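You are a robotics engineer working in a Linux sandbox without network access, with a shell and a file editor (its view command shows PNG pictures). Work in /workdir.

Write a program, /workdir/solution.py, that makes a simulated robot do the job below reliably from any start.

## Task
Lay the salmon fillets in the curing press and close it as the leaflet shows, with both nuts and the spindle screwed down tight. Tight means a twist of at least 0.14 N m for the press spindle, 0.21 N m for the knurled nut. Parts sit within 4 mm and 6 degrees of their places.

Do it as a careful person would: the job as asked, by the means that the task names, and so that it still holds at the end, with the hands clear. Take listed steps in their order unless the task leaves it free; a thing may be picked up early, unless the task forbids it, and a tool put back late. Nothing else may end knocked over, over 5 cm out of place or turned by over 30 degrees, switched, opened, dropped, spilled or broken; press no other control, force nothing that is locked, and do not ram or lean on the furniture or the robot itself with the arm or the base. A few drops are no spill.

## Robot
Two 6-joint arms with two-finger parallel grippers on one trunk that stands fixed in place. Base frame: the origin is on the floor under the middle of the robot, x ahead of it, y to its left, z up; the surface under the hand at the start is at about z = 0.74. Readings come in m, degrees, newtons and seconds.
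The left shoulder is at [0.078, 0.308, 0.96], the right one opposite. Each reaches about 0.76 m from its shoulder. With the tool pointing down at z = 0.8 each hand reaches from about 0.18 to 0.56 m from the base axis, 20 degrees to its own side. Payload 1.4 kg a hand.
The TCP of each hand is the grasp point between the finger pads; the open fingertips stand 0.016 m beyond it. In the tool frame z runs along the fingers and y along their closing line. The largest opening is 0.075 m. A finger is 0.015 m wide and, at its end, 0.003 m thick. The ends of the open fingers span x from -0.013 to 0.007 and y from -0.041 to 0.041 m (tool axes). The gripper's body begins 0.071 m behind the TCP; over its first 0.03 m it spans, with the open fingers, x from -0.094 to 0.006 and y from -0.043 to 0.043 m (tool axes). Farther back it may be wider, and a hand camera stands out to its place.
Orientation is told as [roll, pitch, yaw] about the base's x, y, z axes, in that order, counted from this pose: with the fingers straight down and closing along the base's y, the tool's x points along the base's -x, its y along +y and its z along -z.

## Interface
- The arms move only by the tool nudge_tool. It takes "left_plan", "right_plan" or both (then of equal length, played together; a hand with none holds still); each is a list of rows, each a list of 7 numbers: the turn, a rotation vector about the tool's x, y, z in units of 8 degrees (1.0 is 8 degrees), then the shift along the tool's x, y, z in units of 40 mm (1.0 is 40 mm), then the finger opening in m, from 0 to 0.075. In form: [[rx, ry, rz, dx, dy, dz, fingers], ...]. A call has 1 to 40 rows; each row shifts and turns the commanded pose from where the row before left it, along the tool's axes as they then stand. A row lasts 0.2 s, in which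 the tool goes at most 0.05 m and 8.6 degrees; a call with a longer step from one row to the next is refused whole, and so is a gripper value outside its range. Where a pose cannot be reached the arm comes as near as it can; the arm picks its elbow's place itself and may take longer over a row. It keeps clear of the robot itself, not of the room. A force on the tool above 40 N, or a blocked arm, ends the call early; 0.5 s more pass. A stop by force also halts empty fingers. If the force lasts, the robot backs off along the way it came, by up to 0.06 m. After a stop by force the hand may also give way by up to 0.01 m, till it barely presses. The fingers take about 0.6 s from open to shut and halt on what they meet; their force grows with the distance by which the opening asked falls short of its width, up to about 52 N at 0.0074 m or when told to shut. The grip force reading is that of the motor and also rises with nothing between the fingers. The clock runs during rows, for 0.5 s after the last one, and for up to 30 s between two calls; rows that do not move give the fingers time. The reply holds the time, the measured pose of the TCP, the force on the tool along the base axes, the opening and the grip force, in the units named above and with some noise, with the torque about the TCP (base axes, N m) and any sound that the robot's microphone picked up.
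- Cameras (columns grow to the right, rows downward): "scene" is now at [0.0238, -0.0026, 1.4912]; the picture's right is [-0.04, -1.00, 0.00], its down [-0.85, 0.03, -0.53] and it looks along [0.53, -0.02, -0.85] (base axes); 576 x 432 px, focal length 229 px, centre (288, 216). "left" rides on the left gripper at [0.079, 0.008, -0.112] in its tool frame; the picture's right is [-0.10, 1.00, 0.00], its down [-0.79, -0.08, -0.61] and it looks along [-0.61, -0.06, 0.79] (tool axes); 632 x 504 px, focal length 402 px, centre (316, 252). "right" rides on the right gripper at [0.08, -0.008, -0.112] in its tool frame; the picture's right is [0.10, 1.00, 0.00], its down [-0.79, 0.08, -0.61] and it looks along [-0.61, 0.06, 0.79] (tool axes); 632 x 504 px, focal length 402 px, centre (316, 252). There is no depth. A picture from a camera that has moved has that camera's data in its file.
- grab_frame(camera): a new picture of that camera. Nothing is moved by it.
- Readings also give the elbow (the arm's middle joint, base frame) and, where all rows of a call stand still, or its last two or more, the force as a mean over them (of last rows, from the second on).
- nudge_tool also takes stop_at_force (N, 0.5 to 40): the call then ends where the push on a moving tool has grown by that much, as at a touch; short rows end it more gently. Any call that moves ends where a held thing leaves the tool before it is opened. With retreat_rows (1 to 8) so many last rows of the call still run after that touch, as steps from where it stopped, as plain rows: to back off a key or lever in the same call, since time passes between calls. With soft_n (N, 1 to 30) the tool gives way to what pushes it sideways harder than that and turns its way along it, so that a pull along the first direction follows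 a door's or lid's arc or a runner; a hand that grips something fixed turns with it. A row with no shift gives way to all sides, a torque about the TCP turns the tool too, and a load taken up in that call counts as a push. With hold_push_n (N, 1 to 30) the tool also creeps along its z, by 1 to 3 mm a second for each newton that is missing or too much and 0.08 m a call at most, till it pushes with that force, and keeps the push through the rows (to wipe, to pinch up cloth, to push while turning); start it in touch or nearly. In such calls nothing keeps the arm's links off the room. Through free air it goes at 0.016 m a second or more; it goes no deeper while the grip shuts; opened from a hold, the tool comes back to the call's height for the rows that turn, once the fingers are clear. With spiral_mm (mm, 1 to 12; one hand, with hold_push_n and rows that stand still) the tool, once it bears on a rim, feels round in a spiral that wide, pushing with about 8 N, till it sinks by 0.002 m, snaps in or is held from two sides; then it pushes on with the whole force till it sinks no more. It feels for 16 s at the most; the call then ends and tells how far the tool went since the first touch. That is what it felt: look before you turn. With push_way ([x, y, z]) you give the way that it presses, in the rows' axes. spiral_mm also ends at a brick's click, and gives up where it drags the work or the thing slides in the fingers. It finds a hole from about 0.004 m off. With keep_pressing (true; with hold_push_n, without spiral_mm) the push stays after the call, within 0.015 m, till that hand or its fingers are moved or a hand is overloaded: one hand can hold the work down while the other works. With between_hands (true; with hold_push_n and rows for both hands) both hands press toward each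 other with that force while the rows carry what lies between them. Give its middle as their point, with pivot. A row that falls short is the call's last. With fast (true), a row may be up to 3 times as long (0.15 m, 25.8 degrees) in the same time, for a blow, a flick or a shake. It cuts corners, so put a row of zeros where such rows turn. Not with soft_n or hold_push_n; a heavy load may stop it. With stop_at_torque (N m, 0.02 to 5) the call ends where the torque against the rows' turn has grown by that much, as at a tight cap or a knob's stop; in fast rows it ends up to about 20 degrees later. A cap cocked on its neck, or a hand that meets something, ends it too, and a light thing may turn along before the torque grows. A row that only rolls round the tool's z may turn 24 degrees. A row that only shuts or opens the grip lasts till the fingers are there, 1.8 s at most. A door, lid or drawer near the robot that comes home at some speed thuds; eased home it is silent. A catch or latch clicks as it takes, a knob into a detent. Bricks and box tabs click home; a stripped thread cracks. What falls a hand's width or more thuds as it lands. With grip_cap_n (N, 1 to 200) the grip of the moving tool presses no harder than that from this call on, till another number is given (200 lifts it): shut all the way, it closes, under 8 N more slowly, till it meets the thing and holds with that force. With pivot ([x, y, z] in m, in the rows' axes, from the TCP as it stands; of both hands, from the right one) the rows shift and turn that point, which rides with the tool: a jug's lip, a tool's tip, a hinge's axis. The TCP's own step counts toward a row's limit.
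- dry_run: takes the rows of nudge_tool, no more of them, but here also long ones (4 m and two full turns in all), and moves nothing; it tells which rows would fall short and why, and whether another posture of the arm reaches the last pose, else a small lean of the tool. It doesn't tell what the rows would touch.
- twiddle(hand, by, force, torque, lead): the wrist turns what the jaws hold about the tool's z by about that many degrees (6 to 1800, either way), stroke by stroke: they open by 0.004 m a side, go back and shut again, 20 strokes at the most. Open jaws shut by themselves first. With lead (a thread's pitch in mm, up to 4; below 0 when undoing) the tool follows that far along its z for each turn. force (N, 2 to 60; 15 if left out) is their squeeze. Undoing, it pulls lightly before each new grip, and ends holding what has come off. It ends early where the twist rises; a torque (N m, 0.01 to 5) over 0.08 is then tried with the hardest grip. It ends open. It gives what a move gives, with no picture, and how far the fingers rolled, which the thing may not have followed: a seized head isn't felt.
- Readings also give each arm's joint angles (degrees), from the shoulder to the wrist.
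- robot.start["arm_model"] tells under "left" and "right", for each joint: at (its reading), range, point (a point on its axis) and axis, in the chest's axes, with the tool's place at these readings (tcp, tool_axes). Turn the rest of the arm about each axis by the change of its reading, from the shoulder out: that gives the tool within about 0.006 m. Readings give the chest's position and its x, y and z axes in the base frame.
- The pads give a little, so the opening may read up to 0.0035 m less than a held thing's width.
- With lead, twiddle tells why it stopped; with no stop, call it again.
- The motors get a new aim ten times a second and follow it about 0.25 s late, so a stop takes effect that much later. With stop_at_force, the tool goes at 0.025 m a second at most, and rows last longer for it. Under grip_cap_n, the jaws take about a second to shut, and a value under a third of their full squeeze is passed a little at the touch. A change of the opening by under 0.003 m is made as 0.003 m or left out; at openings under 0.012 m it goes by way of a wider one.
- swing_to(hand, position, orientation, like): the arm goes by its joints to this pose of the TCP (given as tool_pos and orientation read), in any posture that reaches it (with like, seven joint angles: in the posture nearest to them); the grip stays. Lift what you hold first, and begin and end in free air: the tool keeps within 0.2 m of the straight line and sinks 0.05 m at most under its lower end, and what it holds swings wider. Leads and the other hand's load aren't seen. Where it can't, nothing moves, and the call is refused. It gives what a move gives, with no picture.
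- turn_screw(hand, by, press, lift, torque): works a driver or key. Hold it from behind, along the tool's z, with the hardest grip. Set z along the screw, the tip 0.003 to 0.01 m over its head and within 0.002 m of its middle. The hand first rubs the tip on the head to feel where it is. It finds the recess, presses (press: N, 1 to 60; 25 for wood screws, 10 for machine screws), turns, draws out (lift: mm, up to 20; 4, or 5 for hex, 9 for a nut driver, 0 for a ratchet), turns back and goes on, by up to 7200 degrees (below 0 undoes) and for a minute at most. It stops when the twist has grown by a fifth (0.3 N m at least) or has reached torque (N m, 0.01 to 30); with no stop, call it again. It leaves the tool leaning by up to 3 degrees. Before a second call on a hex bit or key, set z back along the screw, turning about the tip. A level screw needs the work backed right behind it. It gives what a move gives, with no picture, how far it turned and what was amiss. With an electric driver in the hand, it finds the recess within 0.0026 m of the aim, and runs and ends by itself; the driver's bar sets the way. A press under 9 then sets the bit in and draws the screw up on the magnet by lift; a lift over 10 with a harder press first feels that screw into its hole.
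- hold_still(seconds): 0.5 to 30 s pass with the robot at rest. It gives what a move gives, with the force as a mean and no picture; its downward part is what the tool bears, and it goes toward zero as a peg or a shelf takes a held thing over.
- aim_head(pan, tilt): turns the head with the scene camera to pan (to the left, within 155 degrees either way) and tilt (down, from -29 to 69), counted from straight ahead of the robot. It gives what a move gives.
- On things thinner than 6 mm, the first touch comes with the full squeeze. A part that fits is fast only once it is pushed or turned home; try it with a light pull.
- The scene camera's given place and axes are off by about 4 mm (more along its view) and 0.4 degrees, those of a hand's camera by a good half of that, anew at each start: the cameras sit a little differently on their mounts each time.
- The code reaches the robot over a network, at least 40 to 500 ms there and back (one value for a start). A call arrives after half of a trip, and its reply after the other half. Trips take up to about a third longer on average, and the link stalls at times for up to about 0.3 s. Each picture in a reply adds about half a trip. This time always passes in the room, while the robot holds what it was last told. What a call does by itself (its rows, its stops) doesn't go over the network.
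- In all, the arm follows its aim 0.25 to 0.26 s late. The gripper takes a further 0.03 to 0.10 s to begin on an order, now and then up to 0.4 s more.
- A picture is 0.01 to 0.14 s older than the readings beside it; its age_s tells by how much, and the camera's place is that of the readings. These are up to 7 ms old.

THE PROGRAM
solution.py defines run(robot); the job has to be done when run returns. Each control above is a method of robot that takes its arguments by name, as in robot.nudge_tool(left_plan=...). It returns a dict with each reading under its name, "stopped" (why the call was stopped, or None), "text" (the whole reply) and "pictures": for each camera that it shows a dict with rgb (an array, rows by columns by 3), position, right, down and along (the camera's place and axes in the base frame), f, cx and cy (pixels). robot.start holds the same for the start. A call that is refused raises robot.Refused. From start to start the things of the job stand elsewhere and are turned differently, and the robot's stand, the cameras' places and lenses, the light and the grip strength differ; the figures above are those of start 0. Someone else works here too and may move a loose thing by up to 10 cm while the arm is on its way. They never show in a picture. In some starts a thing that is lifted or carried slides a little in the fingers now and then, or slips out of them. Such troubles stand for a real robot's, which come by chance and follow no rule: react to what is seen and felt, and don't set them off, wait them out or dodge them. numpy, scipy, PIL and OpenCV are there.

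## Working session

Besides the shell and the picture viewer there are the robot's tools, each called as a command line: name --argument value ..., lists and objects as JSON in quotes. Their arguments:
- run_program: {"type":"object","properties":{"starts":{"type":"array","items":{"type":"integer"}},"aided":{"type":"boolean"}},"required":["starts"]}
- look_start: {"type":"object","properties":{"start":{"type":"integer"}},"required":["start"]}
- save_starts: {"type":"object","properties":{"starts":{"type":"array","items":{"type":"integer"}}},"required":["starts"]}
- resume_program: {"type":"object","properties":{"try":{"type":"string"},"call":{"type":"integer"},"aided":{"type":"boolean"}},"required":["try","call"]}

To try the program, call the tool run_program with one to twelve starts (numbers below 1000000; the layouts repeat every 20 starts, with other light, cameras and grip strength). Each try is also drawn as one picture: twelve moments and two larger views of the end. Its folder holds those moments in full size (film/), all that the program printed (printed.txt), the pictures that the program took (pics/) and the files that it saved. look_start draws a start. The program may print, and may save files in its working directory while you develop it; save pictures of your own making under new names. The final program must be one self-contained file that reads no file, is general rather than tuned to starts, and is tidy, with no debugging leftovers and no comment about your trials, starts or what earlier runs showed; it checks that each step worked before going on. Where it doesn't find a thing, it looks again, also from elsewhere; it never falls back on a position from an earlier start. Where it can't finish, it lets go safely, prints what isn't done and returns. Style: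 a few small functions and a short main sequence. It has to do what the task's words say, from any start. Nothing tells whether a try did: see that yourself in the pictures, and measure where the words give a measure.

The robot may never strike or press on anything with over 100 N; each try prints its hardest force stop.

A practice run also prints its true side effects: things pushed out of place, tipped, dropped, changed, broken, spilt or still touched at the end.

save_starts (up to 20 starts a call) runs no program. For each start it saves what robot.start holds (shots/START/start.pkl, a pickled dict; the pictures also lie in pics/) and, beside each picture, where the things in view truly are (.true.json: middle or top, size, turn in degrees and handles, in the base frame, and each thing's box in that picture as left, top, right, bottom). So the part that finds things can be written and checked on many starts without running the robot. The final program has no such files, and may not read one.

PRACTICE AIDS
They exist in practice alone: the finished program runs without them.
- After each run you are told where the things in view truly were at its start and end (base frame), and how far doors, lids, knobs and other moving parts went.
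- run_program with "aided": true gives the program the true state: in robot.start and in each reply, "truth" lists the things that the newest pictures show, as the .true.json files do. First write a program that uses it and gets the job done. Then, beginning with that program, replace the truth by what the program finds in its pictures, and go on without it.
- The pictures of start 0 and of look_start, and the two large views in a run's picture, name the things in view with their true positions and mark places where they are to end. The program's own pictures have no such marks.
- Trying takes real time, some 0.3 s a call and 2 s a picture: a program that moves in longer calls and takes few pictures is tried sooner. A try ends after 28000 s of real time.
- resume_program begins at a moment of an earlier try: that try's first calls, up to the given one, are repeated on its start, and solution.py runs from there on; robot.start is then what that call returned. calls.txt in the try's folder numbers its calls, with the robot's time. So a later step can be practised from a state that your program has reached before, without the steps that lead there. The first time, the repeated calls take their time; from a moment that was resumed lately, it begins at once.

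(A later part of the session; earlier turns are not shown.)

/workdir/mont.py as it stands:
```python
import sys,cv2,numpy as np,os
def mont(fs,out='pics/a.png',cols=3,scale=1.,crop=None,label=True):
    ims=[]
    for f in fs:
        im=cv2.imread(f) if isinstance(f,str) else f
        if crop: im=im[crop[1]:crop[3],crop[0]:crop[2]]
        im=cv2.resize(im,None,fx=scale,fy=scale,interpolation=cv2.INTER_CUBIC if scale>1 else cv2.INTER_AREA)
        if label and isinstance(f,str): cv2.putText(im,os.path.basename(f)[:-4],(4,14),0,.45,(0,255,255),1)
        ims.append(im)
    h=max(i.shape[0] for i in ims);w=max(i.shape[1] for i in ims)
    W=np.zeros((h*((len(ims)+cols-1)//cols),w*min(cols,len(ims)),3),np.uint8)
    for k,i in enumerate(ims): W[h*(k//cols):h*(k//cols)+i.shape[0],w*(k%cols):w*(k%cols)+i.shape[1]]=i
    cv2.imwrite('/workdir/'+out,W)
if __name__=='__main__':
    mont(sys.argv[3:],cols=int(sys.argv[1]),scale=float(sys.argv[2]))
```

```bash
cd /workdir && cat src/g_cell.py src/h_skill.py
```

```text
# ---------------------------------------------------------------- looking

STOCK = (BASE, LEAFLET, DISH, BOARD, PLATE, RACK, BEAM, BLOCK, FILLET, FILLET, LEMON, LEMON, CUCUMBER, CUCUMBER,
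         COLLAR, COLLAR, NUT, NUT, SPINDLE, SACHET, CAP)


def viewpoint(arm, target, distance, tilt, roll=0., above=18., aside=0.):
    """The pose from which the hand camera sees the target so many degrees above its picture's middle."""
    angle = np.radians(38 - above)
    seen = arm.mount[:3, 3] + distance * np.array([-np.sin(angle), 0, np.cos(angle)])
    for more in range(0, 40, 3):
        T = hand_pose((0, 0, 0), heading(np.subtract(target, arm.shoulder)) + aside, tilt + more, roll)
        T = shift(*np.subtract(target, apply(T, seen))) @ T
        if strain(arm.joints(T)) < 1.5:
            break
    return T


def doubt_after(world, arm, q, thing):
    """How unsure (mm) the thing's pose would still be after a picture taken at these joint angles.
    Over the table's level that pose counts from the base."""
    eye, base = copy.copy(arm), world.of(BASE)[0]
    eye.q, eye.width = q, OPEN
    sight = Sight(arm.sample, eye)
    eye.mask_hand(sight)
    arm.other.mask_hand(sight)
    info, known = sight.promise(thing, world.things), world.belief.cov[np.ix_(thing.at, thing.at)]
    if thing.pose[2, 3] > TABLE + .02:
        A, H = adjoint(inv(thing.pose) @ base.pose), world.coupling(base, thing)
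        unsure = A @ inv(sight.promise(base, world.things) + np.diag(spread(1.2, .4) ** -2)) @ A.T
        info, known = solve(np.eye(6) + info @ unsure, info), H @ world.belief.cov @ H.T
    cov = inv(info + inv(known + np.diag(spread(.7, .7) ** 2)))
    return 1000 * np.sqrt(np.diag(cov) @ np.repeat([1, thing.kind.radius ** 2 / 3], 3))


def way_to_view(world, arm, thing):
    """The route to the clear pose from which the arm's camera tells most about the thing, if there is one."""
    space, target, views = Space(world, arm, beside=True), apply(thing.pose, thing.kind.box[0]), []
    for distance, tilt, roll, aside in itertools.product((.2, .26, .33, .4), (0, 25, 45), (0, -60, 60), (0, -35, 35)):
        T = viewpoint(arm, target, distance + thing.kind.radius / 2, tilt, roll, 13, aside)
        if (q := arm.joints(T)) is not None and q[2] < 145 and (cost := space.crowding(q, OPEN)) < .7:
            views.append((cost + strain(q) / 4 + abs(q - arm.q).max() / 300 + doubt_after(world, arm, q, thing), T))
    for _, T in sorted(views, key=lambda view: view[0])[:15]:
        with contextlib.suppress(Trouble):
            return route(world, arm, T, OPEN)


class Cell:
    """The robot and what it knows."""

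    def __init__(self, robot):
        self.robot, self.world = robot, World()
        self.head = Head(self.world.belief)
        self.arms = [Arm(robot, name, self.world.belief) for name in ('left', 'right')]
        self.arms[0].other, self.arms[1].other = self.arms[::-1]
        self.stock = [self.world.add(kind) for kind in STOCK]
        self.base, self.out, self.last = self.stock[0], self.arms[0], None

    def move(self, arm, goal, opening):
        """Takes an arm to a pose; where no way has room to spare, a close one does."""
        try:
            legs = route(self.world, arm, goal, opening)
        except Trouble:
            legs = route(self.world, arm, goal, opening, .2)
        arm.travel(legs, opening)

    def park(self, arm):
        if norm(arm.tool[:3, 3] - arm.home[:3, 3]) > .05:
            self.move(arm, arm.home, arm.opening)

    def clear(self):
        for arm in sorted(self.arms, key=lambda arm: arm is self.out):
            self.park(arm)

    def go(self, arm, goal, opening=OPEN):
        """Brings one arm to a pose, with the other out of its way. A hand with a load stays shut."""
        self.park(arm.other)
        self.out = arm
        self.move(arm, goal, arm.opening if arm.load else opening)

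    def watch(self, arm, thing):
        """Brings an empty hand to where it sees the thing well, if there is such a place."""
        if way := way_to_view(self.world, arm, thing):
            arm.travel(way, OPEN)

    def search(self, view):
        for thing in self.stock:
            if thing not in self.world.things:
                self.world.find(view, thing)
        for spindle, block in itertools.product(self.world.of(SPINDLE), self.world.of(BLOCK)):
            stands = lean(spindle.pose) < 20 and spindle.pose[2, 3] < TABLE + .01
            if stands and norm((spindle.pose - block.pose)[:2, 3]) > .012:
                self.world.lay(block, shift(*spindle.pose[:2, 3], TABLE), 3, 15)

    def overview(self):
        self.clear()
        return View(self.robot.grab_frame(camera='scene')['pictures']['scene'], self.head)

    def scan(self, arm, *view):
        """Searches from a viewpoint, if the arm can get there."""
        with contextlib.suppress(Trouble):
            self.go(arm, viewpoint(arm, *view))
            self.look(arm)
            self.search(self.last)

    def locate(self, kind, near):
        """The loose thing of that kind that is nearest to a place. If none is known, it is looked for from all sides."""
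        def loose():
            return [thing for thing in self.world.of(kind) if not thing.carrier]
        if not loose():
            self.search(self.overview())
        for (x, y), arm in itertools.product(((.5, .05), (.42, .35), (.36, .05), (.68, .3), (.68, 0)), self.arms):
            if not loose():
                self.scan(arm, (x, y * arm.side, TABLE), .4, 10)
        if not loose():
            raise Trouble(f'the {kind.name} was not found')
        return min(loose(), key=lambda thing: norm(thing.pose[:3, 3] - near))

    def look(self, arm, sought=None):
        """Takes a picture with the hand and brings the belief up to date; a loose part that has left its place
        is sought round it. Gives how well each thing fits."""
        view = self.last = arm.view()
        shares = self.world.review(view)
        for thing, share in shares.items():
            if not thing.carrier and thing.kind in SITES and share < (.55 if thing is sought else .3):
                plain = thing is sought or len(view.outline(thing, self.world.things)[0]) > 50
                if plain and self.world.find(view, thing, thing.pose[:3, 3]):
                    shares[thing] = 1
        return shares

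    def survey(self):
        """Finds all parts from above, then learns each arm's errors from views of the press."""
        for arm in self.arms:
            for turn in (0, -25, 25):
                arm.follow([arm.joints(hand_pose((.55, .3 * arm.side, 1.1), turn, 60))], .04)
                if arm.find_mount(View(self.robot.grab_frame(camera=arm.name)['pictures'][arm.name], arm)) > .7:
                    break
            arm.follow([arm.joints(arm.home)], .04)
        self.robot.aim_head(pan=0, tilt=54)
        view = self.overview()
        self.world.find_table(view)
        self.search(view)
        middle = apply(self.locate(BASE, np.zeros(3)).pose, [0, 0, .03])
        for arm in self.arms:
            self.go(arm, viewpoint(arm, middle, .4, 15))
            doubt = self.world.belief.cov.copy()
            self.world.measure(arm.view(), self.base, .3)
            self.world.belief.cov = doubt
            self.look(arm)
            for target in ((middle, .36, 22, 60), (middle, .36, 22, -60), ((.44, .32 * arm.side, .75), .4, 6, 0, 14),
                           ((.68, .25 * arm.side, .75), .44, 20)):
                self.scan(arm, *target)


# ---------------------------------------------------------------- taking and putting

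# Soft parts are squeezed no harder (N) and no narrower than this. Fitted parts go on or into another with little play.
SOFT = {FILLET: (5, .045), LEMON: (4, .0387), CUCUMBER: (4, .039), SACHET: (5, 0)}
FITTED = (CAP, BEAM, COLLAR, NUT, SPINDLE)
CROSS = np.array([[1, 0, 0], [-1, 0, 0], [0, 1, 0], [0, -1, 0]])
FINGERTIPS = [0, 0, .01] + .025 * CROSS
DITHER = [(0, 0), (0, 0), (.001, 0), (-.0005, .0009), (-.0005, -.0009), (-.0015, 0), (.0008, .0013), (.0008, -.0013)]


def confirm(cell, arm, thing):
    """Looks whether the thing still lies where it was."""
    before = thing.pose
    share = cell.look(arm, thing).get(thing)
    if share is not None and share < .45 and not thing.carrier:
        cell.world.forget(thing)
        raise Trouble(f'the {thing.kind.name} is not where it was')
    if thing.kind.distance(apply(inv(before) @ thing.pose, thing.kind.skin)).max() > .008:
        raise Trouble(f'the {thing.kind.name} has moved')


def inspect(cell, thing):
    """Takes a close look at a thing, with the hand that is there already or else the one on its side."""
    arm = cell.out if norm(cell.out.tool[:3, 3] - thing.pose[:3, 3]) < .2 else cell.arms[int(thing.pose[1, 3] < cell.base.pose[1, 3])]
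    cell.park(arm.other)
    cell.out = arm
    cell.watch(arm, thing)
    confirm(cell, arm, thing)


def approach(cell, arm, thing, tool, opening, stops=(0,)):
    """Brings the tool down to a pose that counts from the thing, with a look and a trim at some heights over it."""
    cell.go(arm, above(arm, thing.pose @ tool, HOVER), opening)
    confirm(cell, arm, thing)
    arm.trim(above(arm, thing.pose @ tool, HOVER), FINGERTIPS, .0022)
    for height in stops:
        arm.glide(above(arm, thing.pose @ tool, height), .008)
        confirm(cell, arm, thing)
        arm.trim(above(arm, thing.pose @ tool, height), FINGERTIPS, .0015)


def rise(arm, height=HOVER):
    arm.follow(climb(arm, arm.tool, arm.tool[2, 3] + height) or [arm.q], .01)


def take(cell, thing, grip):
    arm, (squeeze, shut) = grip.arm, SOFT.get(thing.kind, (200, 0))
    narrow = grip.opening < grip.width + .01
    approach(cell, arm, thing, grip.tool, grip.opening, (grip.depth + .005, 0) if narrow else (0,))
    arm.jaws(shut, grip_cap_n=squeeze)
    cell.world.attach(thing, arm, grip.site)
    arm.load, arm.grip, arm.origin = thing, grip, arm.tool
    rise(arm, HOVER + .015 * (thing.kind is SPINDLE))
    check_hold(cell, arm)


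def check_hold(cell, arm, witness=False):
    """Measures how the load sits in the hand; the other hand may watch too."""
    thing = arm.load
    cell.world.unsettle(thing, .3, 1.5)
    shares = [cell.look(eye).get(thing) for eye in (arm, arm.other)[:1 + witness]]
    if not arm.holding or max([share for share in shares if share is not None], default=1) < .45:
        raise Trouble(f'the {thing.kind.name} is not in the hand as it should be')


def align(cell, arm, goal, within):
    """Brings the load to a pose, which is reckoned anew after each look."""
    thing = arm.load
    for _ in range(3):
        check_hold(cell, arm, True)
        tool, corners = goal() @ inv(thing.place), apply(thing.place, CROSS * np.maximum(thing.kind.box[1], .02))
        miss = norm(arm.miss(tool, corners), axis=1).max()
        arm.trim(tool, corners, within)
        if miss < within + .002:
            return


def release(cell, arm, z=None):
    """Opens as far as there is room and leaves the load to rest, at the height z if that is known."""
    thing, space = arm.load, Space(cell.world, arm)
    pose, arm.load = thing.pose, None
    if z is None:
        cell.world.lay(thing, pose, 2, 3)
    else:
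        cell.world.hand_over(thing, None, level(pose, z), spread((1.2, 1.2, .6), (.6, .6, 1.5)))
    arm.let_go(arm.grip.width + max(gap for gap in (.005, .009, .014)
                                    if gap < .006 or space.clearances(arm.q, arm.grip.width + gap).min() > .7))
    rise(arm)


def feel(cell, arm, goal, mouth, aside, depth):
    """Lines the load up over the goal and lets a point of it sink that much deeper, with a small wiggle."""
    thing = arm.load
    arm.glide(shift(z=.005) @ goal() @ inv(thing.place), .004)
    align(cell, arm, lambda: shift(*aside, .005) @ goal(), .0014)
    way = apply(goal(), mouth) - apply(thing.pose, mouth) + [*aside, 0]
    wiggle = [depth * np.array([.05 * i * np.cos(i), .05 * i * np.sin(i), -.3 - .07 * i]) for i in range(9)]
    arm.creep(apply(thing.place, mouth), way + [(0, 0, .002), (0, 0, 0), *wiggle, (0, 0, -depth)])
    cell.world.unsettle(cell.base, .7, .7)
    check_hold(cell, arm, True)


def peck(cell, arm, goal, mouth):
    """Lets a point of the load find into its fit, which it enters with the load at the goal.
    While it still rides high, the hand tries again a little aside."""
    for aside in DITHER:
        feel(cell, arm, goal, mouth, aside, .006)
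        if (apply(arm.load.pose, mouth) - apply(goal(), mouth))[2] < -.002:
            return
    raise Trouble(f'the {arm.load.kind.name} does not go on')


def sinks(cell, arm, seat):
    """Lowers the load to just over its seat. Gives whether all of it came down."""
    thing = arm.load
    arm.glide(seat(.0025) @ inv(thing.place), .005, True)
    check_hold(cell, arm, True)
    return (apply(inv(seat(0)) @ thing.pose, thing.kind.skin) - thing.kind.skin)[:, 2].max() < .009


def lower(cell, arm, seat, entry):
    """Lowers the load into a loose fit; where it rides on the rim, it is lifted and lined up anew."""
    thing = arm.load
    for _ in range(3):
        arm.glide(seat(entry + .006) @ inv(thing.place), .006)
        align(cell, arm, lambda: seat(entry + .006), .0013)
        if sinks(cell, arm, seat):
            corners = apply(thing.place, CROSS * np.maximum(thing.kind.box[1], .02))
            return arm.trim(seat(.002) @ inv(thing.place), corners, .0016)
    raise Trouble(f'the {thing.kind.name} does not go down')


def put(cell, arm, task):
    """Lowers the load to its seat while the other hand watches."""
    thing, turn = arm.load, arm.grip.final @ inv(arm.grip.tool)

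    def seat(z):
        return shift(z=z) @ task.goal() @ turn
    cell.go(arm, seat(task.hover) @ inv(thing.place))
    check_hold(cell, arm)
    ahead = [arm.joints(seat(0) @ spin('z', turn) @ inv(thing.place)) for turn in (0, -30, -60)[:3 if thing.kind is NUT else 1]]
    arm.ahead = [q for q in ahead if q is not None]
    cell.watch(arm.other, thing)
    arm.ahead = []
    align(cell, arm, lambda: seat(task.hover), .0025)
    q = arm.joints(seat(.002) @ inv(thing.place))
    if q is None or Space(cell.world, arm).clearances(q, arm.grip.width).min() < .3:
        raise Trouble(f'the {thing.kind.name} has shifted in the hand')
    if thing.kind is NUT:
        start_thread(cell, arm, seat)
        return release(cell, arm, thing.pose[2, 3])
    if thing.kind in FITTED:
        far = STUD_X / 1000 * (1 if arm.grip.tool[0, 3] < 0 else -1)
        for x in (far, -far) if thing.kind is BEAM else (0,):
            peck(cell, arm, lambda: seat(task.entry) @ shift(x) @ spin('y', 2.2 * np.sign(x)) @ shift(-x), [x, 0, 0])
        any(sinks(cell, arm, seat) for _ in range(3))
    else:
        lower(cell, arm, seat, task.entry)
    release(cell, arm, seat(0)[2, 3])
    cell.look(arm.other)


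def set_down(cell, arm, task):
    """Lays the load on a free part of the table, or failing that back where it was taken."""
    thing = arm.load
    try:
        spot = free_spot(cell.world, arm, task)
        cell.go(arm, above(arm, spot @ inv(thing.place), .02))
        cell.world.unsettle(thing, .3, 1.5)
        cell.look(arm)
        arm.glide(spot @ inv(thing.place), .006, True)
    except Trouble:
        if not still_held(cell, arm):
            raise
        cell.go(arm, above(arm, arm.origin, HOVER))
        arm.glide(shift(z=.002) @ arm.origin, .006, True)
    release(cell, arm)


def draw(cell, thing):
    """Draws a thing that cannot be gripped closer with the closed fingertips."""
    arm, catch, legs, end = choose_pull(cell.world, cell.arms, thing)
    tool = inv(thing.pose) @ catch
    approach(cell, arm, thing, tool, 0, (.004,))
    down = shift(z=-.006 if thing.kind is BEAM else -.004) @ thing.pose @ tool
    arm.follow(arm.line(down, *(shift(*move) @ down for move in np.cumsum(legs, 0))), .007, True)
    rise(arm)
    cell.world.lay(thing, end, 10, 10)
    cell.world.forget(thing)
    cell.world.find(arm.view(), thing, end[:3, 3])


def still_held(cell, arm):
    """Whether the load is there after a trouble. If it doesn't show, the fingers feel for it; a lost one is forgotten."""
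    thing = arm.load
    if cell.look(arm).get(thing, 0) < .6:
        arm.jaws(0)
    if not arm.holding:
        arm.load = None
        cell.world.lay(thing, level(thing.pose, TABLE), 10, 10)
        cell.world.forget(thing)
    return arm.holding


def empty_hands(cell, task):
    """Gets both hands empty after a trouble. A load that has reached its place stays there."""
    for arm in cell.arms:
        if arm.load and still_held(cell, arm):
            if task.met_by(arm.load):
                release(cell, arm, arm.load.pose[2, 3])
            else:
                set_down(cell, arm, task)
```

```bash
cd /workdir && cat src/i_screw.py src/m_main.py dev.py; cat ed.py st.sh lg.sh m.sh lk.py
```

```text
# ---------------------------------------------------------------- screwing

# A thread's travel and pitch, and the squeeze with which it is turned.
THREADS = {NUT: (.0068, .00125, 28), SPINDLE: (.0205, .004, 17)}
# The twist that the joints' friction may add to a reading.
FRICTION = .16


def swing(arm, axis, tool, start, end, touch):
    """Swings the hand about a vertical axis. Gives whether the pads have slipped on the way."""
    path = [arm.joints(axis @ spin('z', a) @ tool) for a in np.linspace(start, end, 2 + int(abs(end - start) / 4))]
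    try:
        arm.follow([q for q in path if q is not None] or [arm.q], .03, touch, 2 if touch else 3, 6 if touch else 8)
    except Trouble as trouble:
        if arm.load or 'left the tool' not in str(trouble):
            raise
        return True


def start_thread(cell, arm, seat):
    """Sets a nut on its stud and turns it on, until it withstands a light pull."""
    thing = arm.load
    for aside in DITHER:
        feel(cell, arm, lambda: seat(0), [0, 0, 0], aside, .004)
        axis = level(thing.pose, thing.pose[2, 3])
        swing(arm, shift(z=-.002) @ axis, inv(axis) @ arm.tool, 0, -55, True)
        arm.creep(thing.place[:3, 3], [(0, 0, .005)])
        cell.world.unsettle(cell.base, 1, 1)
        check_hold(cell, arm, True)
        if (thing.pose - seat(0))[2, 3] < .0015:
            return arm.creep(thing.place[:3, 3], [(0, 0, -.001)])
    raise Trouble(f'the {thing.kind.name} does not catch its thread')


def widest_sweep(world, arms, thing, axis, travel):
    """The grip that can swing farthest round a screw, now and once that has sunk: the grip and its two end angles."""
    _, site, width, depth = SITES[thing.kind][0]
    best = (0, None)
    for arm, tilt in itertools.product(arms, range(0, 61, 10)):
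        space, tool = Space(world, arm, thing), site @ grip_at(depth, tilt, 0)

        def clear(T):
            q = arm.joints(T)
            return strain(q) < 1.5 and space.clearances(q, width + .014).min() > 1.2
        good = [all(clear(shift(.003, 0, z) @ axis @ spin('z', a) @ tool) for z in (.015, -travel)) for a in range(0, 360, 10)]
        runs = [list(run) for ok, run in itertools.groupby(range(-360, 360, 10), lambda a: good[a // 10]) if ok]
        for run in runs:
            if (worth := min(run[-1] - run[0], 200) - tilt / 3) > best[0]:
                best = worth, (Grip(0, arm, site, tool, width, depth, None, width + .014), run[-1], run[0])
    if best[1] is None:
        raise Trouble(f'the {thing.kind.name} cannot be turned')
    return best[1]


def stroke(arm, axis, grip, angles, squeeze, limit):
    """Grips a screw, swings on through the angles until the twist passes the limit or the pads slip,
    lets go and swings back. Gives the twist that was felt last and the angle turned."""
    arm.jaws(0, grip_cap_n=squeeze)
    try:
        if arm.width < .8 * grip.width:
            raise Trouble('the fingers have missed the screw')
        for a, b in zip(angles, angles[1:]):
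            slipped = swing(arm, axis, grip.tool, a, b, True)
            felt = (arm.torque + np.cross((arm.tool - axis)[:3, 3], arm.force))[2]
            if slipped or felt > limit:
                break
    finally:
        arm.let_go(grip.opening)
    b += wrap(heading((inv(axis) @ arm.tool @ inv(grip.tool))[:3, 0]) - b)
    swing(arm, axis, grip.tool, b, angles[0], False)
    return felt, angles[0] - b


def tighten(cell, task):
    """Turns a screw down. The squeeze sets the twist at which the pads slip on it,
    so it is tight when it has stopped sinking and that twist is felt."""
    thing, world = task.thing, cell.world
    travel, pitch, squeeze = THREADS[thing.kind]

    def axis():
        return shift(z=(thing.pose - task.goal())[2, 3]) @ task.goal()

    def height():
        world.belief.widen(thing, spread((0, 0, 1), (0, 0, 10)))
        world.unsettle(cell.base, .5, .5)
        cell.look(arm)
        return (thing.pose - task.goal())[2, 3]
    grip, start, end = widest_sweep(world, cell.arms, thing, axis(), max(0, travel + (axis() - task.goal())[2, 3]))
    arm, limit, firm = grip.arm, task.torque + FRICTION, 0
    approach(cell, arm, thing, inv(thing.pose) @ axis() @ spin('z', start) @ grip.tool, grip.opening)
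    z = height()
    for _ in range(8 + round(2 * travel / pitch * 360 / (start - end))):
        arm.trim(axis() @ spin('z', start) @ grip.tool, FINGERTIPS, .0018)
        near = z + travel < pitch * (start - end) / 360 + .001
        felt, turned = stroke(arm, axis(), grip, np.linspace(start, end, 2 + near * (start - end) // 40), squeeze, limit)
        thing.place = thing.place @ spin('z', -turned * (felt < limit))
        before, z = z, height()
        still = z < -travel / 2 and before - z < .0003 + .3 * pitch * turned / 360
        firm = firm + (felt > limit) if still else 0
        if firm == 2:
            return rise(arm)
        squeeze *= 1.1 if still and felt < limit else 1
    raise Trouble(f'the {thing.kind.name} does not get tight')


# ---------------------------------------------------------------- the job

class Task:
    """A part's seat on its support (mm), the height over it at which the part enters, and the twist that it needs.
    A screw's seat is where its thread begins."""

    def __init__(self, kind, support, x, y, z, turn=0, entry=0, torque=0):
        self.kind, self.support, self.seat = kind, support, shift(x / 1000, y / 1000, z / 1000) @ spin('z', turn)
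        self.entry, self.hover, self.torque = entry / 1000, max(entry + 15, 30) / 1000, torque
        self.thing, self.tried = None, []

    def goal(self):
        return self.support.pose @ self.seat

    def met_by(self, thing, within=.003):
        """Whether the thing is in this place. A fitted part is when it has come down."""
        off = inv(self.goal()) @ thing.pose
        height = max(off[2, 3], 0) if self.torque else abs(off[2, 3])
        turn = wrap(heading(off[:3, 0]), 180) * (self.kind.period == 180)
        return norm(off[:2, 3]) < within * (1 + (self.kind in FITTED)) and height < within and abs(turn) < 4.5 and lean(off) < 5


def leaflet(cell):
    """The leaflet's steps, each with its parts."""
    base, plate = cell.base, cell.stock[STOCK.index(PLATE)]
    return [[Task(DISH, base, 0, 0, 24, entry=6)], [Task(RACK, base, 0, 0, 28, entry=32)],
            [*(Task(FILLET, base, end * 46.5, 0, 36, 90) for end in ENDS), Task(SACHET, base, 0, 0, 36, 90, 22)],
            [Task(kind, base, x, y, 62) for kind, x, y in
             ((CUCUMBER, 46, -23), (LEMON, -46, -23), (LEMON, 46, 23), (CUCUMBER, -46, 23))],
            [Task(PLATE, base, 0, 0, 72, entry=14)], [Task(CAP, plate, 0, 0, 17.5, entry=8.5)],
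            [Task(BEAM, base, 0, 0, 128.2, entry=36)],
            [Task(COLLAR, base, end * STUD_X, 0, 148.2, entry=16) for end in ENDS],
            [Task(NUT, base, end * STUD_X, 0, 164, torque=.21) for end in ENDS],
            [Task(SPINDLE, base, 0, 0, 128.2, entry=20, torque=.14)]]


def advance(cell, thing, task):
    """Puts the thing in its place, or if no grip allows that, somewhere handier."""
    world, pose = cell.world, thing.pose
    if grip := choose(world, thing, pose, placings(world, cell.arms, thing, pose, task)):
        take(cell, thing, grip)
        task.tried.append((grip.arm, grip.final))
        put(cell, grip.arm, task)
    elif grip := choose(world, thing, pose, grips(cell.arms, thing.kind, pose, True)):
        take(cell, thing, grip)
        set_down(cell, grip.arm, task)
    else:
        draw(cell, thing)


def install(cell, task):
    """Works at a part until a look shows it in its place."""
    if task.thing and task.met_by(task.thing, .0038):
        return
    thing, task.thing = task.thing, None
    if thing:
        cell.world.hand_over(thing, None, thing.pose, spread(1, 1))
    for _ in range(16):
        try:
            empty_hands(cell, task)
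            thing = cell.locate(task.kind, task.goal()[:3, 3])
            inspect(cell, thing)
            if task.met_by(thing, .003 if len(task.tried) < 3 else .0036):
                task.thing = thing
                return cell.world.hand_over(thing, cell.base, thing.pose, spread(.5, .5))
            advance(cell, thing, task)
        except Trouble as trouble:
            print(f'{task.kind.name}: {trouble}')
    empty_hands(cell, task)
    raise Trouble(f'the {task.kind.name} is not in its place')


def fasten(cell, task):
    """Works at a screw until it is tight."""
    for _ in range(4):
        install(cell, task)
        try:
            return tighten(cell, task)
        except Trouble as trouble:
            print(f'{task.kind.name}: {trouble}')
    raise Trouble(f'the {task.kind.name} is not tight')


def run(robot):
    cell = Cell(robot)
    steps = leaflet(cell)
    try:
        cell.survey()
        while steps:
            # Twice round, as a part may nudge its neighbour.
            for task in steps[0] * 2:
                install(cell, task)
            for task in steps[0]:
                if task.torque:
                    fasten(cell, task)
            steps.pop(0)
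        print('The press is packed and screwed down.')
    except Trouble as trouble:
        print(f'Stopped, as {trouble}. Not done:', ', '.join(task.kind.name for step in steps for task in step))
    with contextlib.suppress(Trouble):
        cell.clear()


# ======================= DEV HARNESS (not part of the final program)
import copyreg, pickle, os, time, traceback, glob, sys, types
np.set_printoptions(precision=1, suppress=True, linewidth=200)
KINDS = {k.name: k for k in list(globals().values()) if isinstance(k, Kind)}
class _Save(pickle.Pickler):
    def persistent_id(s, o):
        if isinstance(o, Kind): return ('kind', o.name)
        if isinstance(o, Spy): return ('robot', 0)
        if isinstance(o, Sight): return ('none', 0)
        if isinstance(o, type) and globals().get(o.__name__) is o and o.__module__ == Kind.__module__: return ('class', o.__name__)
class _Load(pickle.Unpickler):
    def persistent_load(s, p): return {'kind': lambda n: KINDS[n], 'robot': lambda n: SPY, 'none': lambda n: None, 'class': lambda n: globals()[n]}[p[0]](p[1])
SPY = None
def log(*a):
    with open('log.txt', 'a') as f: print(f'[{SPY.calls:3d} {SPY.time:6.1f}]', *a, file=f)
class Spy:
    def __init__(s, r): s.r, s.calls, s.time, s.start, s.Refused, s.truth, s.reply, s.n = r, 0, r.start.get('time', 0), r.start, r.Refused, None, r.start, 0
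    def __getattr__(s, name):
        def call(**kw):
            s.calls += 1
            r = getattr(s.r, name)(**kw); s.time = r.get('time', s.time); s.truth = r.get('truth') if name == 'grab_frame' else s.truth
            if name != 'grab_frame': s.reply = r
            for x in r.get('truth') or []:
                if x['name'] == 'press base':
                    now = (*x['centre'], x['yaw'])
                    if s.__dict__.get('was', now) != now: log('   BASE MOVED', name, now)
                    s.was = now
            with open('calls_full.txt', 'a') as f: print(s.calls, name, {k: (len(v) if k.endswith('plan') else v) for k, v in kw.items()}, '\n   ', r['text'].replace('\n', ' | ')[:1500], file=f)
            extra = [l for l in r['text'].split('\n') if not l.startswith(('time', 'left_', 'right_', 'chest', 'head', 'left joints', 'right joints', 'stops so far'))] if name != 'grab_frame' else []
            if extra: log('   !', name, ' | '.join(extra)[:300])
            return r
        return call
def short(t): return t.kind.name.replace('press ', '').replace(' slice', '').split()[-1][:6]
def verr(cell, t):
    """error against the truth, relative to the base, mm"""
    T = SPY.truth or []; out = ''
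    for x in T:
        if x['name'] == 'press base': cell.tbase = x
    if not hasattr(cell, 'tbase'): return ''
    b = cell.tbase; B = shift(b['centre'][0], b['centre'][1], TABLE) @ spin('z', b['yaw']); E = cell.base.pose
    if (B[:3, 0] @ E[:3, 0]) < 0: B = B @ spin('z', 180)
    c = apply(B @ inv(E) @ t.pose, [0, 0, t.kind.solids[:, 6].max() / 2]); d = [(c - x['centre'], x) for x in T if x['name'] == t.kind.name]
    if not d: return ''
    e, x = min(d, key=lambda a: norm(a[0]))
    return f"err{(e * 1000).round(0)} tilt {lean(t.pose):.0f}/{x['tilt']}"
FOCUS = [None]
_look = Cell.look
def look(cell, arm, sought=None):
    t0 = time.process_time(); r = _look(cell, arm, sought); v = cell.last; SPY.n += 1
    im = cv2.resize(v.rgb[..., ::-1], None, fx=2, fy=2, interpolation=cv2.INTER_CUBIC)
    for t in cell.world.things:
        for u in v.project(apply(t.pose, v.outline(t, cell.world.things)[0])):
            cv2.circle(im, tuple(int(a) for a in np.round(u * 2 + .5)), 1, (0, 255, 0) if r.get(t, 0) > .55 else (0, 0, 255), -1)
    cv2.imwrite(f'd{SPY.calls:04d}.jpg', im)
    f = arm.load or arm.other.load or sought or FOCUS[0]
    log('look', arm.name[0], f'{time.process_time() - t0:.1f}s', f'w{arm.width * 1000:.1f}', *([short(f), f'{r.get(f, -1):.2f}', verr(cell, f)] if f else []),
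        *(['inhand', f.place[:3, 3] * 1000] if f and f.held else []), *(['off', offset(TASK[0], f)] if f and TASK[0] and TASK[0].kind is f.kind and offset(TASK[0], f) else []), '| low:', *[f'{short(t)}{s:.1f}' for t, s in r.items() if s < .55])
    return r
Cell.look = look
_trim = Arm.trim
def trim(arm, goal, points, within):
    m = lambda: f"{arm.miss(goal, points).mean(0) * 1000 * [1, 1, 2]}{norm(arm.miss(goal, points), axis=1).max() * 1000:.1f}"
    c = SPY.calls; a = m(); _trim(arm, goal, points, within)
    if SPY.calls > c: log('trim', a, '->', m(), SPY.calls - c, 'calls')
Arm.trim = trim
_take = take
def take(cell, thing, grip):
    FOCUS[0] = thing; G = inv(grip.site) @ grip.tool
    log('TAKE', short(thing), thing.pose[:3, 3] * 1000, grip.arm.name, 'ROUGH' * (grip.final is None), f'cost {grip.cost:.1f} tilt {np.degrees(np.arctan2(-G[2, 0], -G[2, 2])):.0f} swing {np.degrees(np.arcsin(G[0, 1])):.0f} open {grip.opening * 1000:.0f} at', grip.site[:3, 3] * 1000)
    return _take(cell, thing, grip)
_creep = Arm.creep
def creep(arm, point, moves):
    a = apply(arm.tool, point); f = arm.force; _creep(arm, point, moves)
    log('creep', np.array(moves[-1]) * 1000, 'went', (apply(arm.tool, point) - a) * 1000, 'F', f, '->', arm.force)
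Arm.creep = creep
_follow = Arm.follow
def follow(arm, path, step, touch=False, rest=3, degrees=7, **options):
    g = arm.gain; _follow(arm, path, step, touch, rest, degrees, **options)
    with open('lag.txt', 'a') as f: _print(SPY.calls, arm.name[0], int(touch), rest, f'{g:.2f}', *(path[-1] - arm.q).round(2), *((arm.links(path[-1])[6] - arm.links(arm.q)[6])[:3, 3] * 1000).round(2), *arm.q.round(0), *arm.force, file=f)
Arm.follow = follow
_print = print
def print(*a, **k):
    if 'file' in k: return _print(*a, **k)
    log('PRINT', *a)
    if a[0].startswith(('Stopped', 'The press')): _print(*a)
_pull = choose_pull
def choose_pull(world, arms, thing):
    FOCUS[0] = thing; t0 = time.process_time(); r = _pull(world, arms, thing)
    log('PULL', short(thing), thing.pose[:3, 3] * 1000, r[0].name, 'catch', r[1][:3, 3] * 1000, 'q', r[0].joints(r[1]), 'legs', *[l[:2] * 1000 for l in r[2]], f'{time.process_time() - t0:.0f}s'); return r
_spot = free_spot
def free_spot(world, arm, task):
    t0 = time.process_time(); T = _spot(world, arm, task); log('SPOT', T[:3, 3] * 1000, round(heading(T[:3, 2 if lean(T) > 45 else 0])), f'{time.process_time() - t0:.0f}s'); return T
TASK = [None]
def offset(task, thing):
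    off = inv(task.goal()) @ thing.pose
    return f'{off[:3, 3] * 1000} turn {wrap(heading(off[:3, 0]), thing.kind.period or 1):.1f} lean {lean(off):.1f}' if norm(off[:3, 3]) < .07 else ''
_met = Task.met_by
def met_by(task, thing, *a):
    r = _met(task, thing, *a); TASK[0] = task
    if offset(task, thing): log('SEATED' if r else 'NOT SEATED', short(thing), offset(task, thing))
    return r
Task.met_by = met_by
_install = install
def install(cell, task):
    was = task.thing; TASK[0] = task; _install(cell, task)
    if was is None: snap(cell, f'{10 - len(cell.layers)} {task.kind.name}')
_init, _survey, _leaflet, _run = Cell.__init__, Cell.survey, leaflet, run
def init(cell, robot): cell.__dict__.update(restore().__dict__) if SPY.time > 5 else _init(cell, robot)
def survey(cell):
    if SPY.time < 5: _survey(cell); snap(cell, 'survey')
def leaflet(cell):
    if SPY.time < 5: cell.layers = _leaflet(cell)
    cell.layers[:] = [l for l in cell.layers if not all(getattr(t, 'tight', 0) for t in l)]
    return cell.layers
Cell.__init__, Cell.survey = init, survey
_bv = way_to_view
def way_to_view(world, arm, thing):
    t0 = time.process_time(); r = _bv(world, arm, thing)
    if not thing.held: FOCUS[0] = thing
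    if r is None: log('NO VIEW'); return r
    d = (arm.true_pose(r[-1][0][-1]) @ arm.mount)[:3, 3] - thing.pose[:3, 3]; log('view', arm.name[0], short(thing), f'dist {norm(d):.2f} az {heading(d):.0f} el {np.degrees(np.arcsin(d[2] / norm(d))):.0f} {time.process_time() - t0:.0f}s'); return r
def start_no(): return int(os.getcwd().split('_start')[-1])
def torque(arm): return np.array(SPY.reply[arm.name + '_wrist_torque'])
def jt(arm):
    L = arm.links(arm.q); f = force(arm); return arm.axes(L).T @ np.r_[f, torque(arm) + np.cross(L[6][:3, 3], f)]
def force(arm): return np.array(SPY.reply[arm.name + '_force'])
def snap(cell, tag):
    SPY.hold_still(seconds=.5)
    with open(f'snap_{SPY.time:.1f}.pkl', 'wb') as f: _Save(f).dump((cell, SPY.calls))
    log('SNAP', tag)
def restore():
    """the cell of the snapshot taken at the time at which this try begins"""
    s = os.getcwd().split('_start')[-1]
    files = sorted(glob.glob(f'/workdir/runs/*_start{s}/snap_*.pkl'), key=lambda f: (abs(float(f.split('snap_')[1][:-4]) - SPY.time) // .3, -os.path.getmtime(f)))
    with open(files[0], 'rb') as f: cell, SPY.calls = _Load(f).load()
    log('RESTORED', files[0]); return cell
def run(robot):
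    global SPY
    SPY = Spy(robot)
    try: _run(SPY)
    except Exception: log(traceback.format_exc()); _print(traceback.format_exc()[-150:])
    log('END cpu', round(time.process_time()))
def record(cell):
    S = cell.stock; car = lambda t: None if t.carrier is None else t.carrier.name if t.held else 'base'
    return dict(cov=cell.world.belief.cov.astype(np.float32), head=(cell.head.error.copy(), cell.head.told, cell.head.white),
                arms=[dict(error=a.error.copy(), mount=a.mount, q=a.q.copy(), width=a.width, white=a.white, opening=a.opening, load=S.index(a.load) if a.load else None) for a in cell.arms],
                things=[(t.place.copy(), car(t), t in cell.world.things) for t in S], rim=cell.world.rim)
_look0 = Cell.look
def look(cell, arm, sought=None):
    pre = record(cell); r = _look0(cell, arm, sought); post = record(cell); del post['cov']
    os.makedirs('rec', exist_ok=True)
    with open(f'rec/{SPY.calls:04d}.pkl', 'wb') as f:
        pickle.dump(dict(pre=pre, post=post, arm=arm.name, sought=cell.stock.index(sought) if sought else None, shares={cell.stock.index(t): s for t, s in r.items()}, truth=SPY.truth), f)
    return r
Cell.look = look
def tru(name, p):
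    T = [x for x in SPY.reply.get('truth') or SPY.truth or [] if x['name'] == name]
    if not T: return ''
    x = min(T, key=lambda x: norm(np.array(x['centre']) - p)); return f"TRUE {x['centre']} yaw {x['yaw']} tilt {x['tilt']}"
_swing = swing
def swing(arm, axis, tool, start, end, touch):
    r = _swing(arm, axis, tool, start, end, touch)
    if touch:
        T = inv(axis @ spin('z', end)) @ arm.tool @ inv(tool); m = arm.torque + np.cross(arm.tool[:3, 3] - axis[:3, 3], arm.force)
        log('swing', round(start), round(end), 'at', T[:3, 3] * 1000, 'az', round(heading(T[:3, 0]), 1), 'F', arm.force, f'Mz {m[2]:.3f} ({arm.torque[2]:.2f})', f'w{arm.width * 1000:.1f}', tru('press spindle', axis[:3, 3]) if FOCUS[0].kind is SPINDLE else '')
    return r
_ws = widest_sweep
def widest_sweep(*a):
    g, s, e = r = _ws(*a); log('SWEEP', g.arm.name, s, e, 'tilt', round(180 - lean(g.tool))); return r
_tighten = tighten
def tighten(cell, task):
    TASK[0] = task; FOCUS[0] = task.thing; _tighten(cell, task); task.tight = True; snap(cell, 'tight')
def sub(f,a,b,n=1):
    f=f if '/' in f or f.endswith('.py') else [p for p in __import__('glob').glob('/workdir/src/*.py') if p.split('/')[-1].startswith(f)][0]
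    s=open(f).read(); assert a in s,(f,a); open(f,'w').write(s.replace(a,b) if n==0 else s.replace(a,b,n))
def span(f,a,b,new):
    f=f if '/' in f or f.endswith('.py') else [p for p in __import__('glob').glob('/workdir/src/*.py') if p.split('/')[-1].startswith(f)][0]
    s=open(f).read(); i=s.index(a); j=s.index(b,i) if b else len(s); open(f,'w').write(s[:i]+new+s[j:])
#!/bin/bash
# st.sh RUN [starts]: troubles by start
r=$(printf %03d $1); shift
for d in $(if [ $# = 0 ]; then ls -dv runs/${r}_start*; else for s in $@; do echo runs/${r}_start$s; done; fi); do echo "== ${d#runs/} $(tail -1 $d/log.txt | cut -c1-40) takes $(grep -ac TAKE $d/log.txt) pulls $(grep -ac PULL $d/log.txt)"; grep -a -E "PRINT|Error" $d/log.txt | grep -a -v -E "PRINT (Stopped|The press)" | sed -E 's/^\[ *([0-9]+) [^]]*\] PRINT [^:]*: the /\1 /' | cut -c1-95 | awk '{c=$1; $1=""; if(!($0 in n)){o[++k]=$0; f[$0]=c}; n[$0]++} END{for(i=1;i<=k;i++) printf " %s:%s%s;", f[o[i]], o[i], (n[o[i]]>1?" x" n[o[i]]:""); if(k) print ""}'; done
#!/bin/bash
# lg.sh run start from to
awk -v a=$3 -v b=$4 '{n=$0; sub(/^\[ */,"",n); split(n,x," "); if (x[1]+0>=a && x[1]+0<=b) print}' /workdir/runs/$(printf %03d $1)_start$2/log.txt | sed -E -e 's/^\[ *([0-9]+) +[0-9.]+\]/\1/' -e 's/look (.) [0-9.]+s/\1/' -e 's/ \| low:$//' -e 's/\[ +/[/g' -e 's/ +/ /g' -e 's/\.( |\])/\1/g' | cut -c1-170
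#!/bin/bash
# m.sh cols scale run:n ...
python3 - "$@" <<'P'
import sys; sys.path.insert(0,'/workdir')
from mont import mont
import cv2,glob
ims=[]
for a in sys.argv[3:]:
    p=a.split(':'); f=glob.glob(f'/workdir/runs/{int(p[0]):03d}_start{p[1]}/d{int(p[2]):04d}.jpg')[0]; im=cv2.imread(f)
    if len(p)>3:
        x,y,w,h=map(int,p[3].split(',')); im=im[y:y+h,x:x+w]
    im=cv2.resize(im,None,fx=float(sys.argv[2]),fy=float(sys.argv[2]),interpolation=cv2.INTER_AREA)
    cv2.putText(im,':'.join(p[1:3]),(4,16),0,.55,(0,255,255),1); ims.append(im)
mont(ims,cols=int(sys.argv[1]))
P
"""loads a recorded look into a cell of the current source"""
from lib import *
class _R:
    def __init__(s): s.start = pickle.load(open('/workdir/shots/0/start.pkl', 'rb'))
_CELL = Cell(_R()); _C = {}
def picfile(run, call):
    if run not in _C:
        calls = [int(l.split()[0]) for l in open(run + '/calls_full.txt') if l[0].isdigit() and l.split()[1] == 'grab_frame']
        fs = sorted(glob.glob(run + '/pics/*.png'), key=lambda f: int(os.path.basename(f).split('_')[0]))
        _C[run] = dict(zip(calls[::-1], fs[::-1]))
    return _C[run][call]
def rundir(r, s): return f'/workdir/runs/{r:03d}_start{s}'
def looks(r, s): return sorted(int(os.path.basename(f)[:4]) for f in glob.glob(rundir(r, s) + '/rec/*.pkl'))
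def recd(r, s, call): return pickle.load(open(f'{rundir(r, s)}/rec/{call:04d}.pkl', 'rb'))
def load(r, s, call, when='pre', view=True):
    R = recd(r, s, call); st = R[when]; cell = _CELL; w = cell.world
    w.belief.cov = R['pre']['cov'].astype(float); cell.head.error, cell.head.told, cell.head.white = st['head']; w.rim = st['rim']
    for a, d in zip(cell.arms, st['arms']):
        a.__dict__.update(d); a.error = a.error.copy(); a.load = None if d['load'] is None else cell.stock[d['load']]
    car = {None: None, 'left': cell.arms[0], 'right': cell.arms[1], 'base': cell.base}
    for t, (p, c, _) in zip(cell.stock, st['things']): t.place, t.carrier = p.copy(), car[c]
    w.things = [t for t, x in zip(cell.stock, st['things']) if x[2]]
    arm = car[R['arm']]
    if not view: return cell, arm, None, R
    f = picfile(rundir(r, s), call)
    v = View(dict({k: np.array(v) if isinstance(v, list) else v for k, v in json.load(open(f[:-3] + 'json')).items()}, rgb=cv2.imread(f)[..., ::-1].copy()), arm)
    arm.mask_hand(v); arm.other.mask_hand(v)
    return cell, arm, v, R
def crop(v, things, t, S=4, pad=25, dots=True):
    im = overlay(v, things, S, only=[t]) if dots else cv2.resize(v.rgb[..., ::-1], None, fx=S, fy=S, interpolation=cv2.INTER_CUBIC)
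    u = v.project(apply(t.pose, t.kind.skin)); a = np.clip(u.min(0) - pad, 0, [632, 504]).astype(int) * S; b = np.clip(u.max(0) + pad, 0, [632, 504]).astype(int) * S
    return im[a[1]:b[1], a[0]:b[0]]
```

```bash
cd /workdir; ./st.sh 26 6 10 13; grep -a -n "PULL" runs/026_start6/log.txt | cut -c1-200 | head -8
```

```text
== 026_start6 [1251 2513.6] END cpu 407 takes 18 pulls 16
 643: collar does not go on; 1051: press spindle is not where it was x3; 1107: press spindle has moved;
== 026_start10 [1171 2360.9] END cpu 501 takes 22 pulls 6
 163: right arm was stopped: stopped in row 4 (right hand): the held thing left the tool; the com; 582: press beam has moved; 1065: press spindle is not where it was x4; 1071: press spindle has moved x5; 1081: press spindle is not in the hand as it should be x2; 1090: left arm was stopped: stopped in row 4 (left hand): the force on the tool passed its limit; 1139: left arm was stopped: stopped in row 4 (left hand): the arm was blocked (hand on something;
== 026_start13 [1237 2826.9] END cpu 599 takes 27 pulls 5
 636: right arm was stopped: stopped in row 7 (right hand): the held thing left the tool; the com; 697: knurled nut is not where it was x11; 783: left arm cannot reach that far; 795: knurled nut has moved; 1126: press spindle is not in the hand as it should be; 1133: press spindle is not where it was x8; 1195: press spindle has moved x3; 1203: press spindle is out of reach;
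283:[462  841.3] PULL beam [648.6  32.9 740. ] right catch [643.8 -89.7 776.1] q [ 15.6  69.3  51.9  19.5  68.2 -16.6] legs [  -0. -150.] [-129.9  -75. ] 4s
626:[1045 1976.7] PULL spindl [ 764.9 -232.3  745.3] right catch [ 791.  -198.   795.8] q [  5.4  91.1  25.8   2.2  64.3 -97.4] legs [-118.9  -16.5] 0s
633:[1055 2006.5] PULL spindl [ 765.  -233.9  745. ] right catch [ 790.8 -198.9  795.4] q [  5.3  91.5  25.1   2.4  64.4 -97.4] legs [-118.9  -16.4] 0s
640:[1065 2033.2] PULL spindl [ 766.3 -231.9  745.4] right catch [ 785.5 -198.4  795.4] q [  5.4  87.5  33.5  -1.9  64.4 -97.4] legs [-118.9  -16.6] 1s
647:[1081 2072.4] PULL spindl [ 764.3 -233.5  745. ] right catch [ 789.9 -198.8  796.7] q [  5.3  90.4  27.1   1.6  64.4 -97.4] legs [-118.9  -16.4] 0s
654:[1090 2097.7] PULL spindl [ 762.6 -229.7  745.8] right catch [ 790.3 -198.1  797. ] q [  5.4  90.6  26.5   1.9  64.4 -97.4] legs [-118.9  -16.5] 0s
664:[1109 2147.6] PULL spindl [ 764.1 -233.7  747.2] right catch [ 788.9 -197.3  796.1] q [  5.5  89.3  29.3   0.4  64.3 -97.4] legs [-118.8  -16.7] 0s
671:[1124 2187.4] PULL spindl [ 763.1 -230.2  745.8] right catch [ 791. -199.  797.] q [  5.3  91.3  25.2   2.5  64.4 -97.3] legs [-118.9  -16.3] 0s
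```

```bash
cd /workdir && ./lg.sh 26 6 1036 1066; grep -a "^10[45][0-9] " -A1 runs/026_start6/calls_full.txt | grep -a -o -E "^[0-9]+ [a-z_]+|right_force: [^|]*" | paste -sd' ' | cut -c1-1200
```

```text
1036 swing -30 -68 at [1.9 0.1 -0.6] az 1.6 F [5.7 -2.9 0.5] Mz 0.374 (0.36) w29.1 
1040 l w44.1 nut 0.97 err[1 -0 -0] tilt 1/0 off [-0.5 0.2 -7.2] turn -0.2 lean 1.2
1042 SNAP tight
1043 view r spindl dist 0.24 az 154 el 33 2s
1045 r w74.9 spindl 0.67 err[-0 -1 -1] tilt 75/74
1045 PULL spindl [764.9 -232.3 745.3] right catch [791 -198 795.8] q [5.4 91.1 25.8 2.2 64.3 -97.4] legs [-118.9 -16.5] 0s
1047 r w0.0 spindl 0.60 err[-0 -1 -1] tilt 75/74
1049 trim [0.9 4.1 4 ]4.7 -> [0 1.9 0.3]2.0 2 calls
1051 r w0.0 spindl 0.38 err[-0 -1 -1] tilt 75/74 | low: spindl0.4
1051 PRINT press spindle: the press spindle is not where it was
1053 view r spindl dist 0.29 az -146 el 43 2s
1055 r w74.7 spindl 0.69 err[-1 -3 -1] tilt 75/74
1055 PULL spindl [765 -233.9 745 ] right catch [790.8 -198.9 795.4] q [5.3 91.5 25.1 2.4 64.4 -97.4] legs [-118.9 -16.4] 0s
1057 r w0.0 spindl 0.64 err[-0 -1 -1] tilt 75/74
1059 trim [-0.7 5.4 -1.5]5.6 -> [-1 1.7 0.4]2.0 2 calls
1061 r w0.0 spindl 0.40 err[-1 -2 -2] tilt 75/76 | low: spindl0.4
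1061 PRINT press spindle: the press spindle is not where it was
1063 view r spindl dist 0.23 az -149 el 36 2s
1065 r w75.0 spindl 0.60 err[1 -2 -1] tilt 75/74
1065 PULL spindl [766.3 -231.9 745.4] right catch [785.5 -198.4 795.4] q [5.4 87.5 33.5 -1.9 64.4 -97.4] legs [-118.9 -16.6] 1s
1040 grab_frame 1041 nudge_tool right_force: [0.6, -1.3, 2.0]  1042 hold_still right_force: [1.4, -1.6, 2.1]  1043 nudge_tool right_force: [1.6, -2.1, 1.3]  1044 nudge_tool right_force: [-10.2, -0.9, 0.6]  1045 grab_frame 1046 nudge_tool right_force: [-10.2, -1.0, 3.0]  1047 grab_frame 1048 nudge_tool right_force: [-8.8, -0.1, 1.6]  1049 nudge_tool right_force: [-8.7, -0.5, 2.2]  1050 nudge_tool right_force: [-0.2, -0.5, 1.1]  1051 grab_frame 1052 nudge_tool right_force: [3.3, -2.6, 2.3]  1053 grab_frame 1054 nudge_tool right_force: [-3.2, 0.0, 0.5]  1055 grab_frame 1056 nudge_tool right_force: [4.9, 0.7, -1.3]  1057 grab_frame 1058 nudge_tool right_force: [-10.1, -1.0, 2.8]  1059 nudge_tool right_force: [7.0, 0.7, -2.0] 
```

```bash
cd /workdir && ./m.sh 3 0.5 26:6:1045:300,100,700,650 26:6:1047:300,200,700,650 26:6:1051:300,200,700,650
```

```text
(no output)
```

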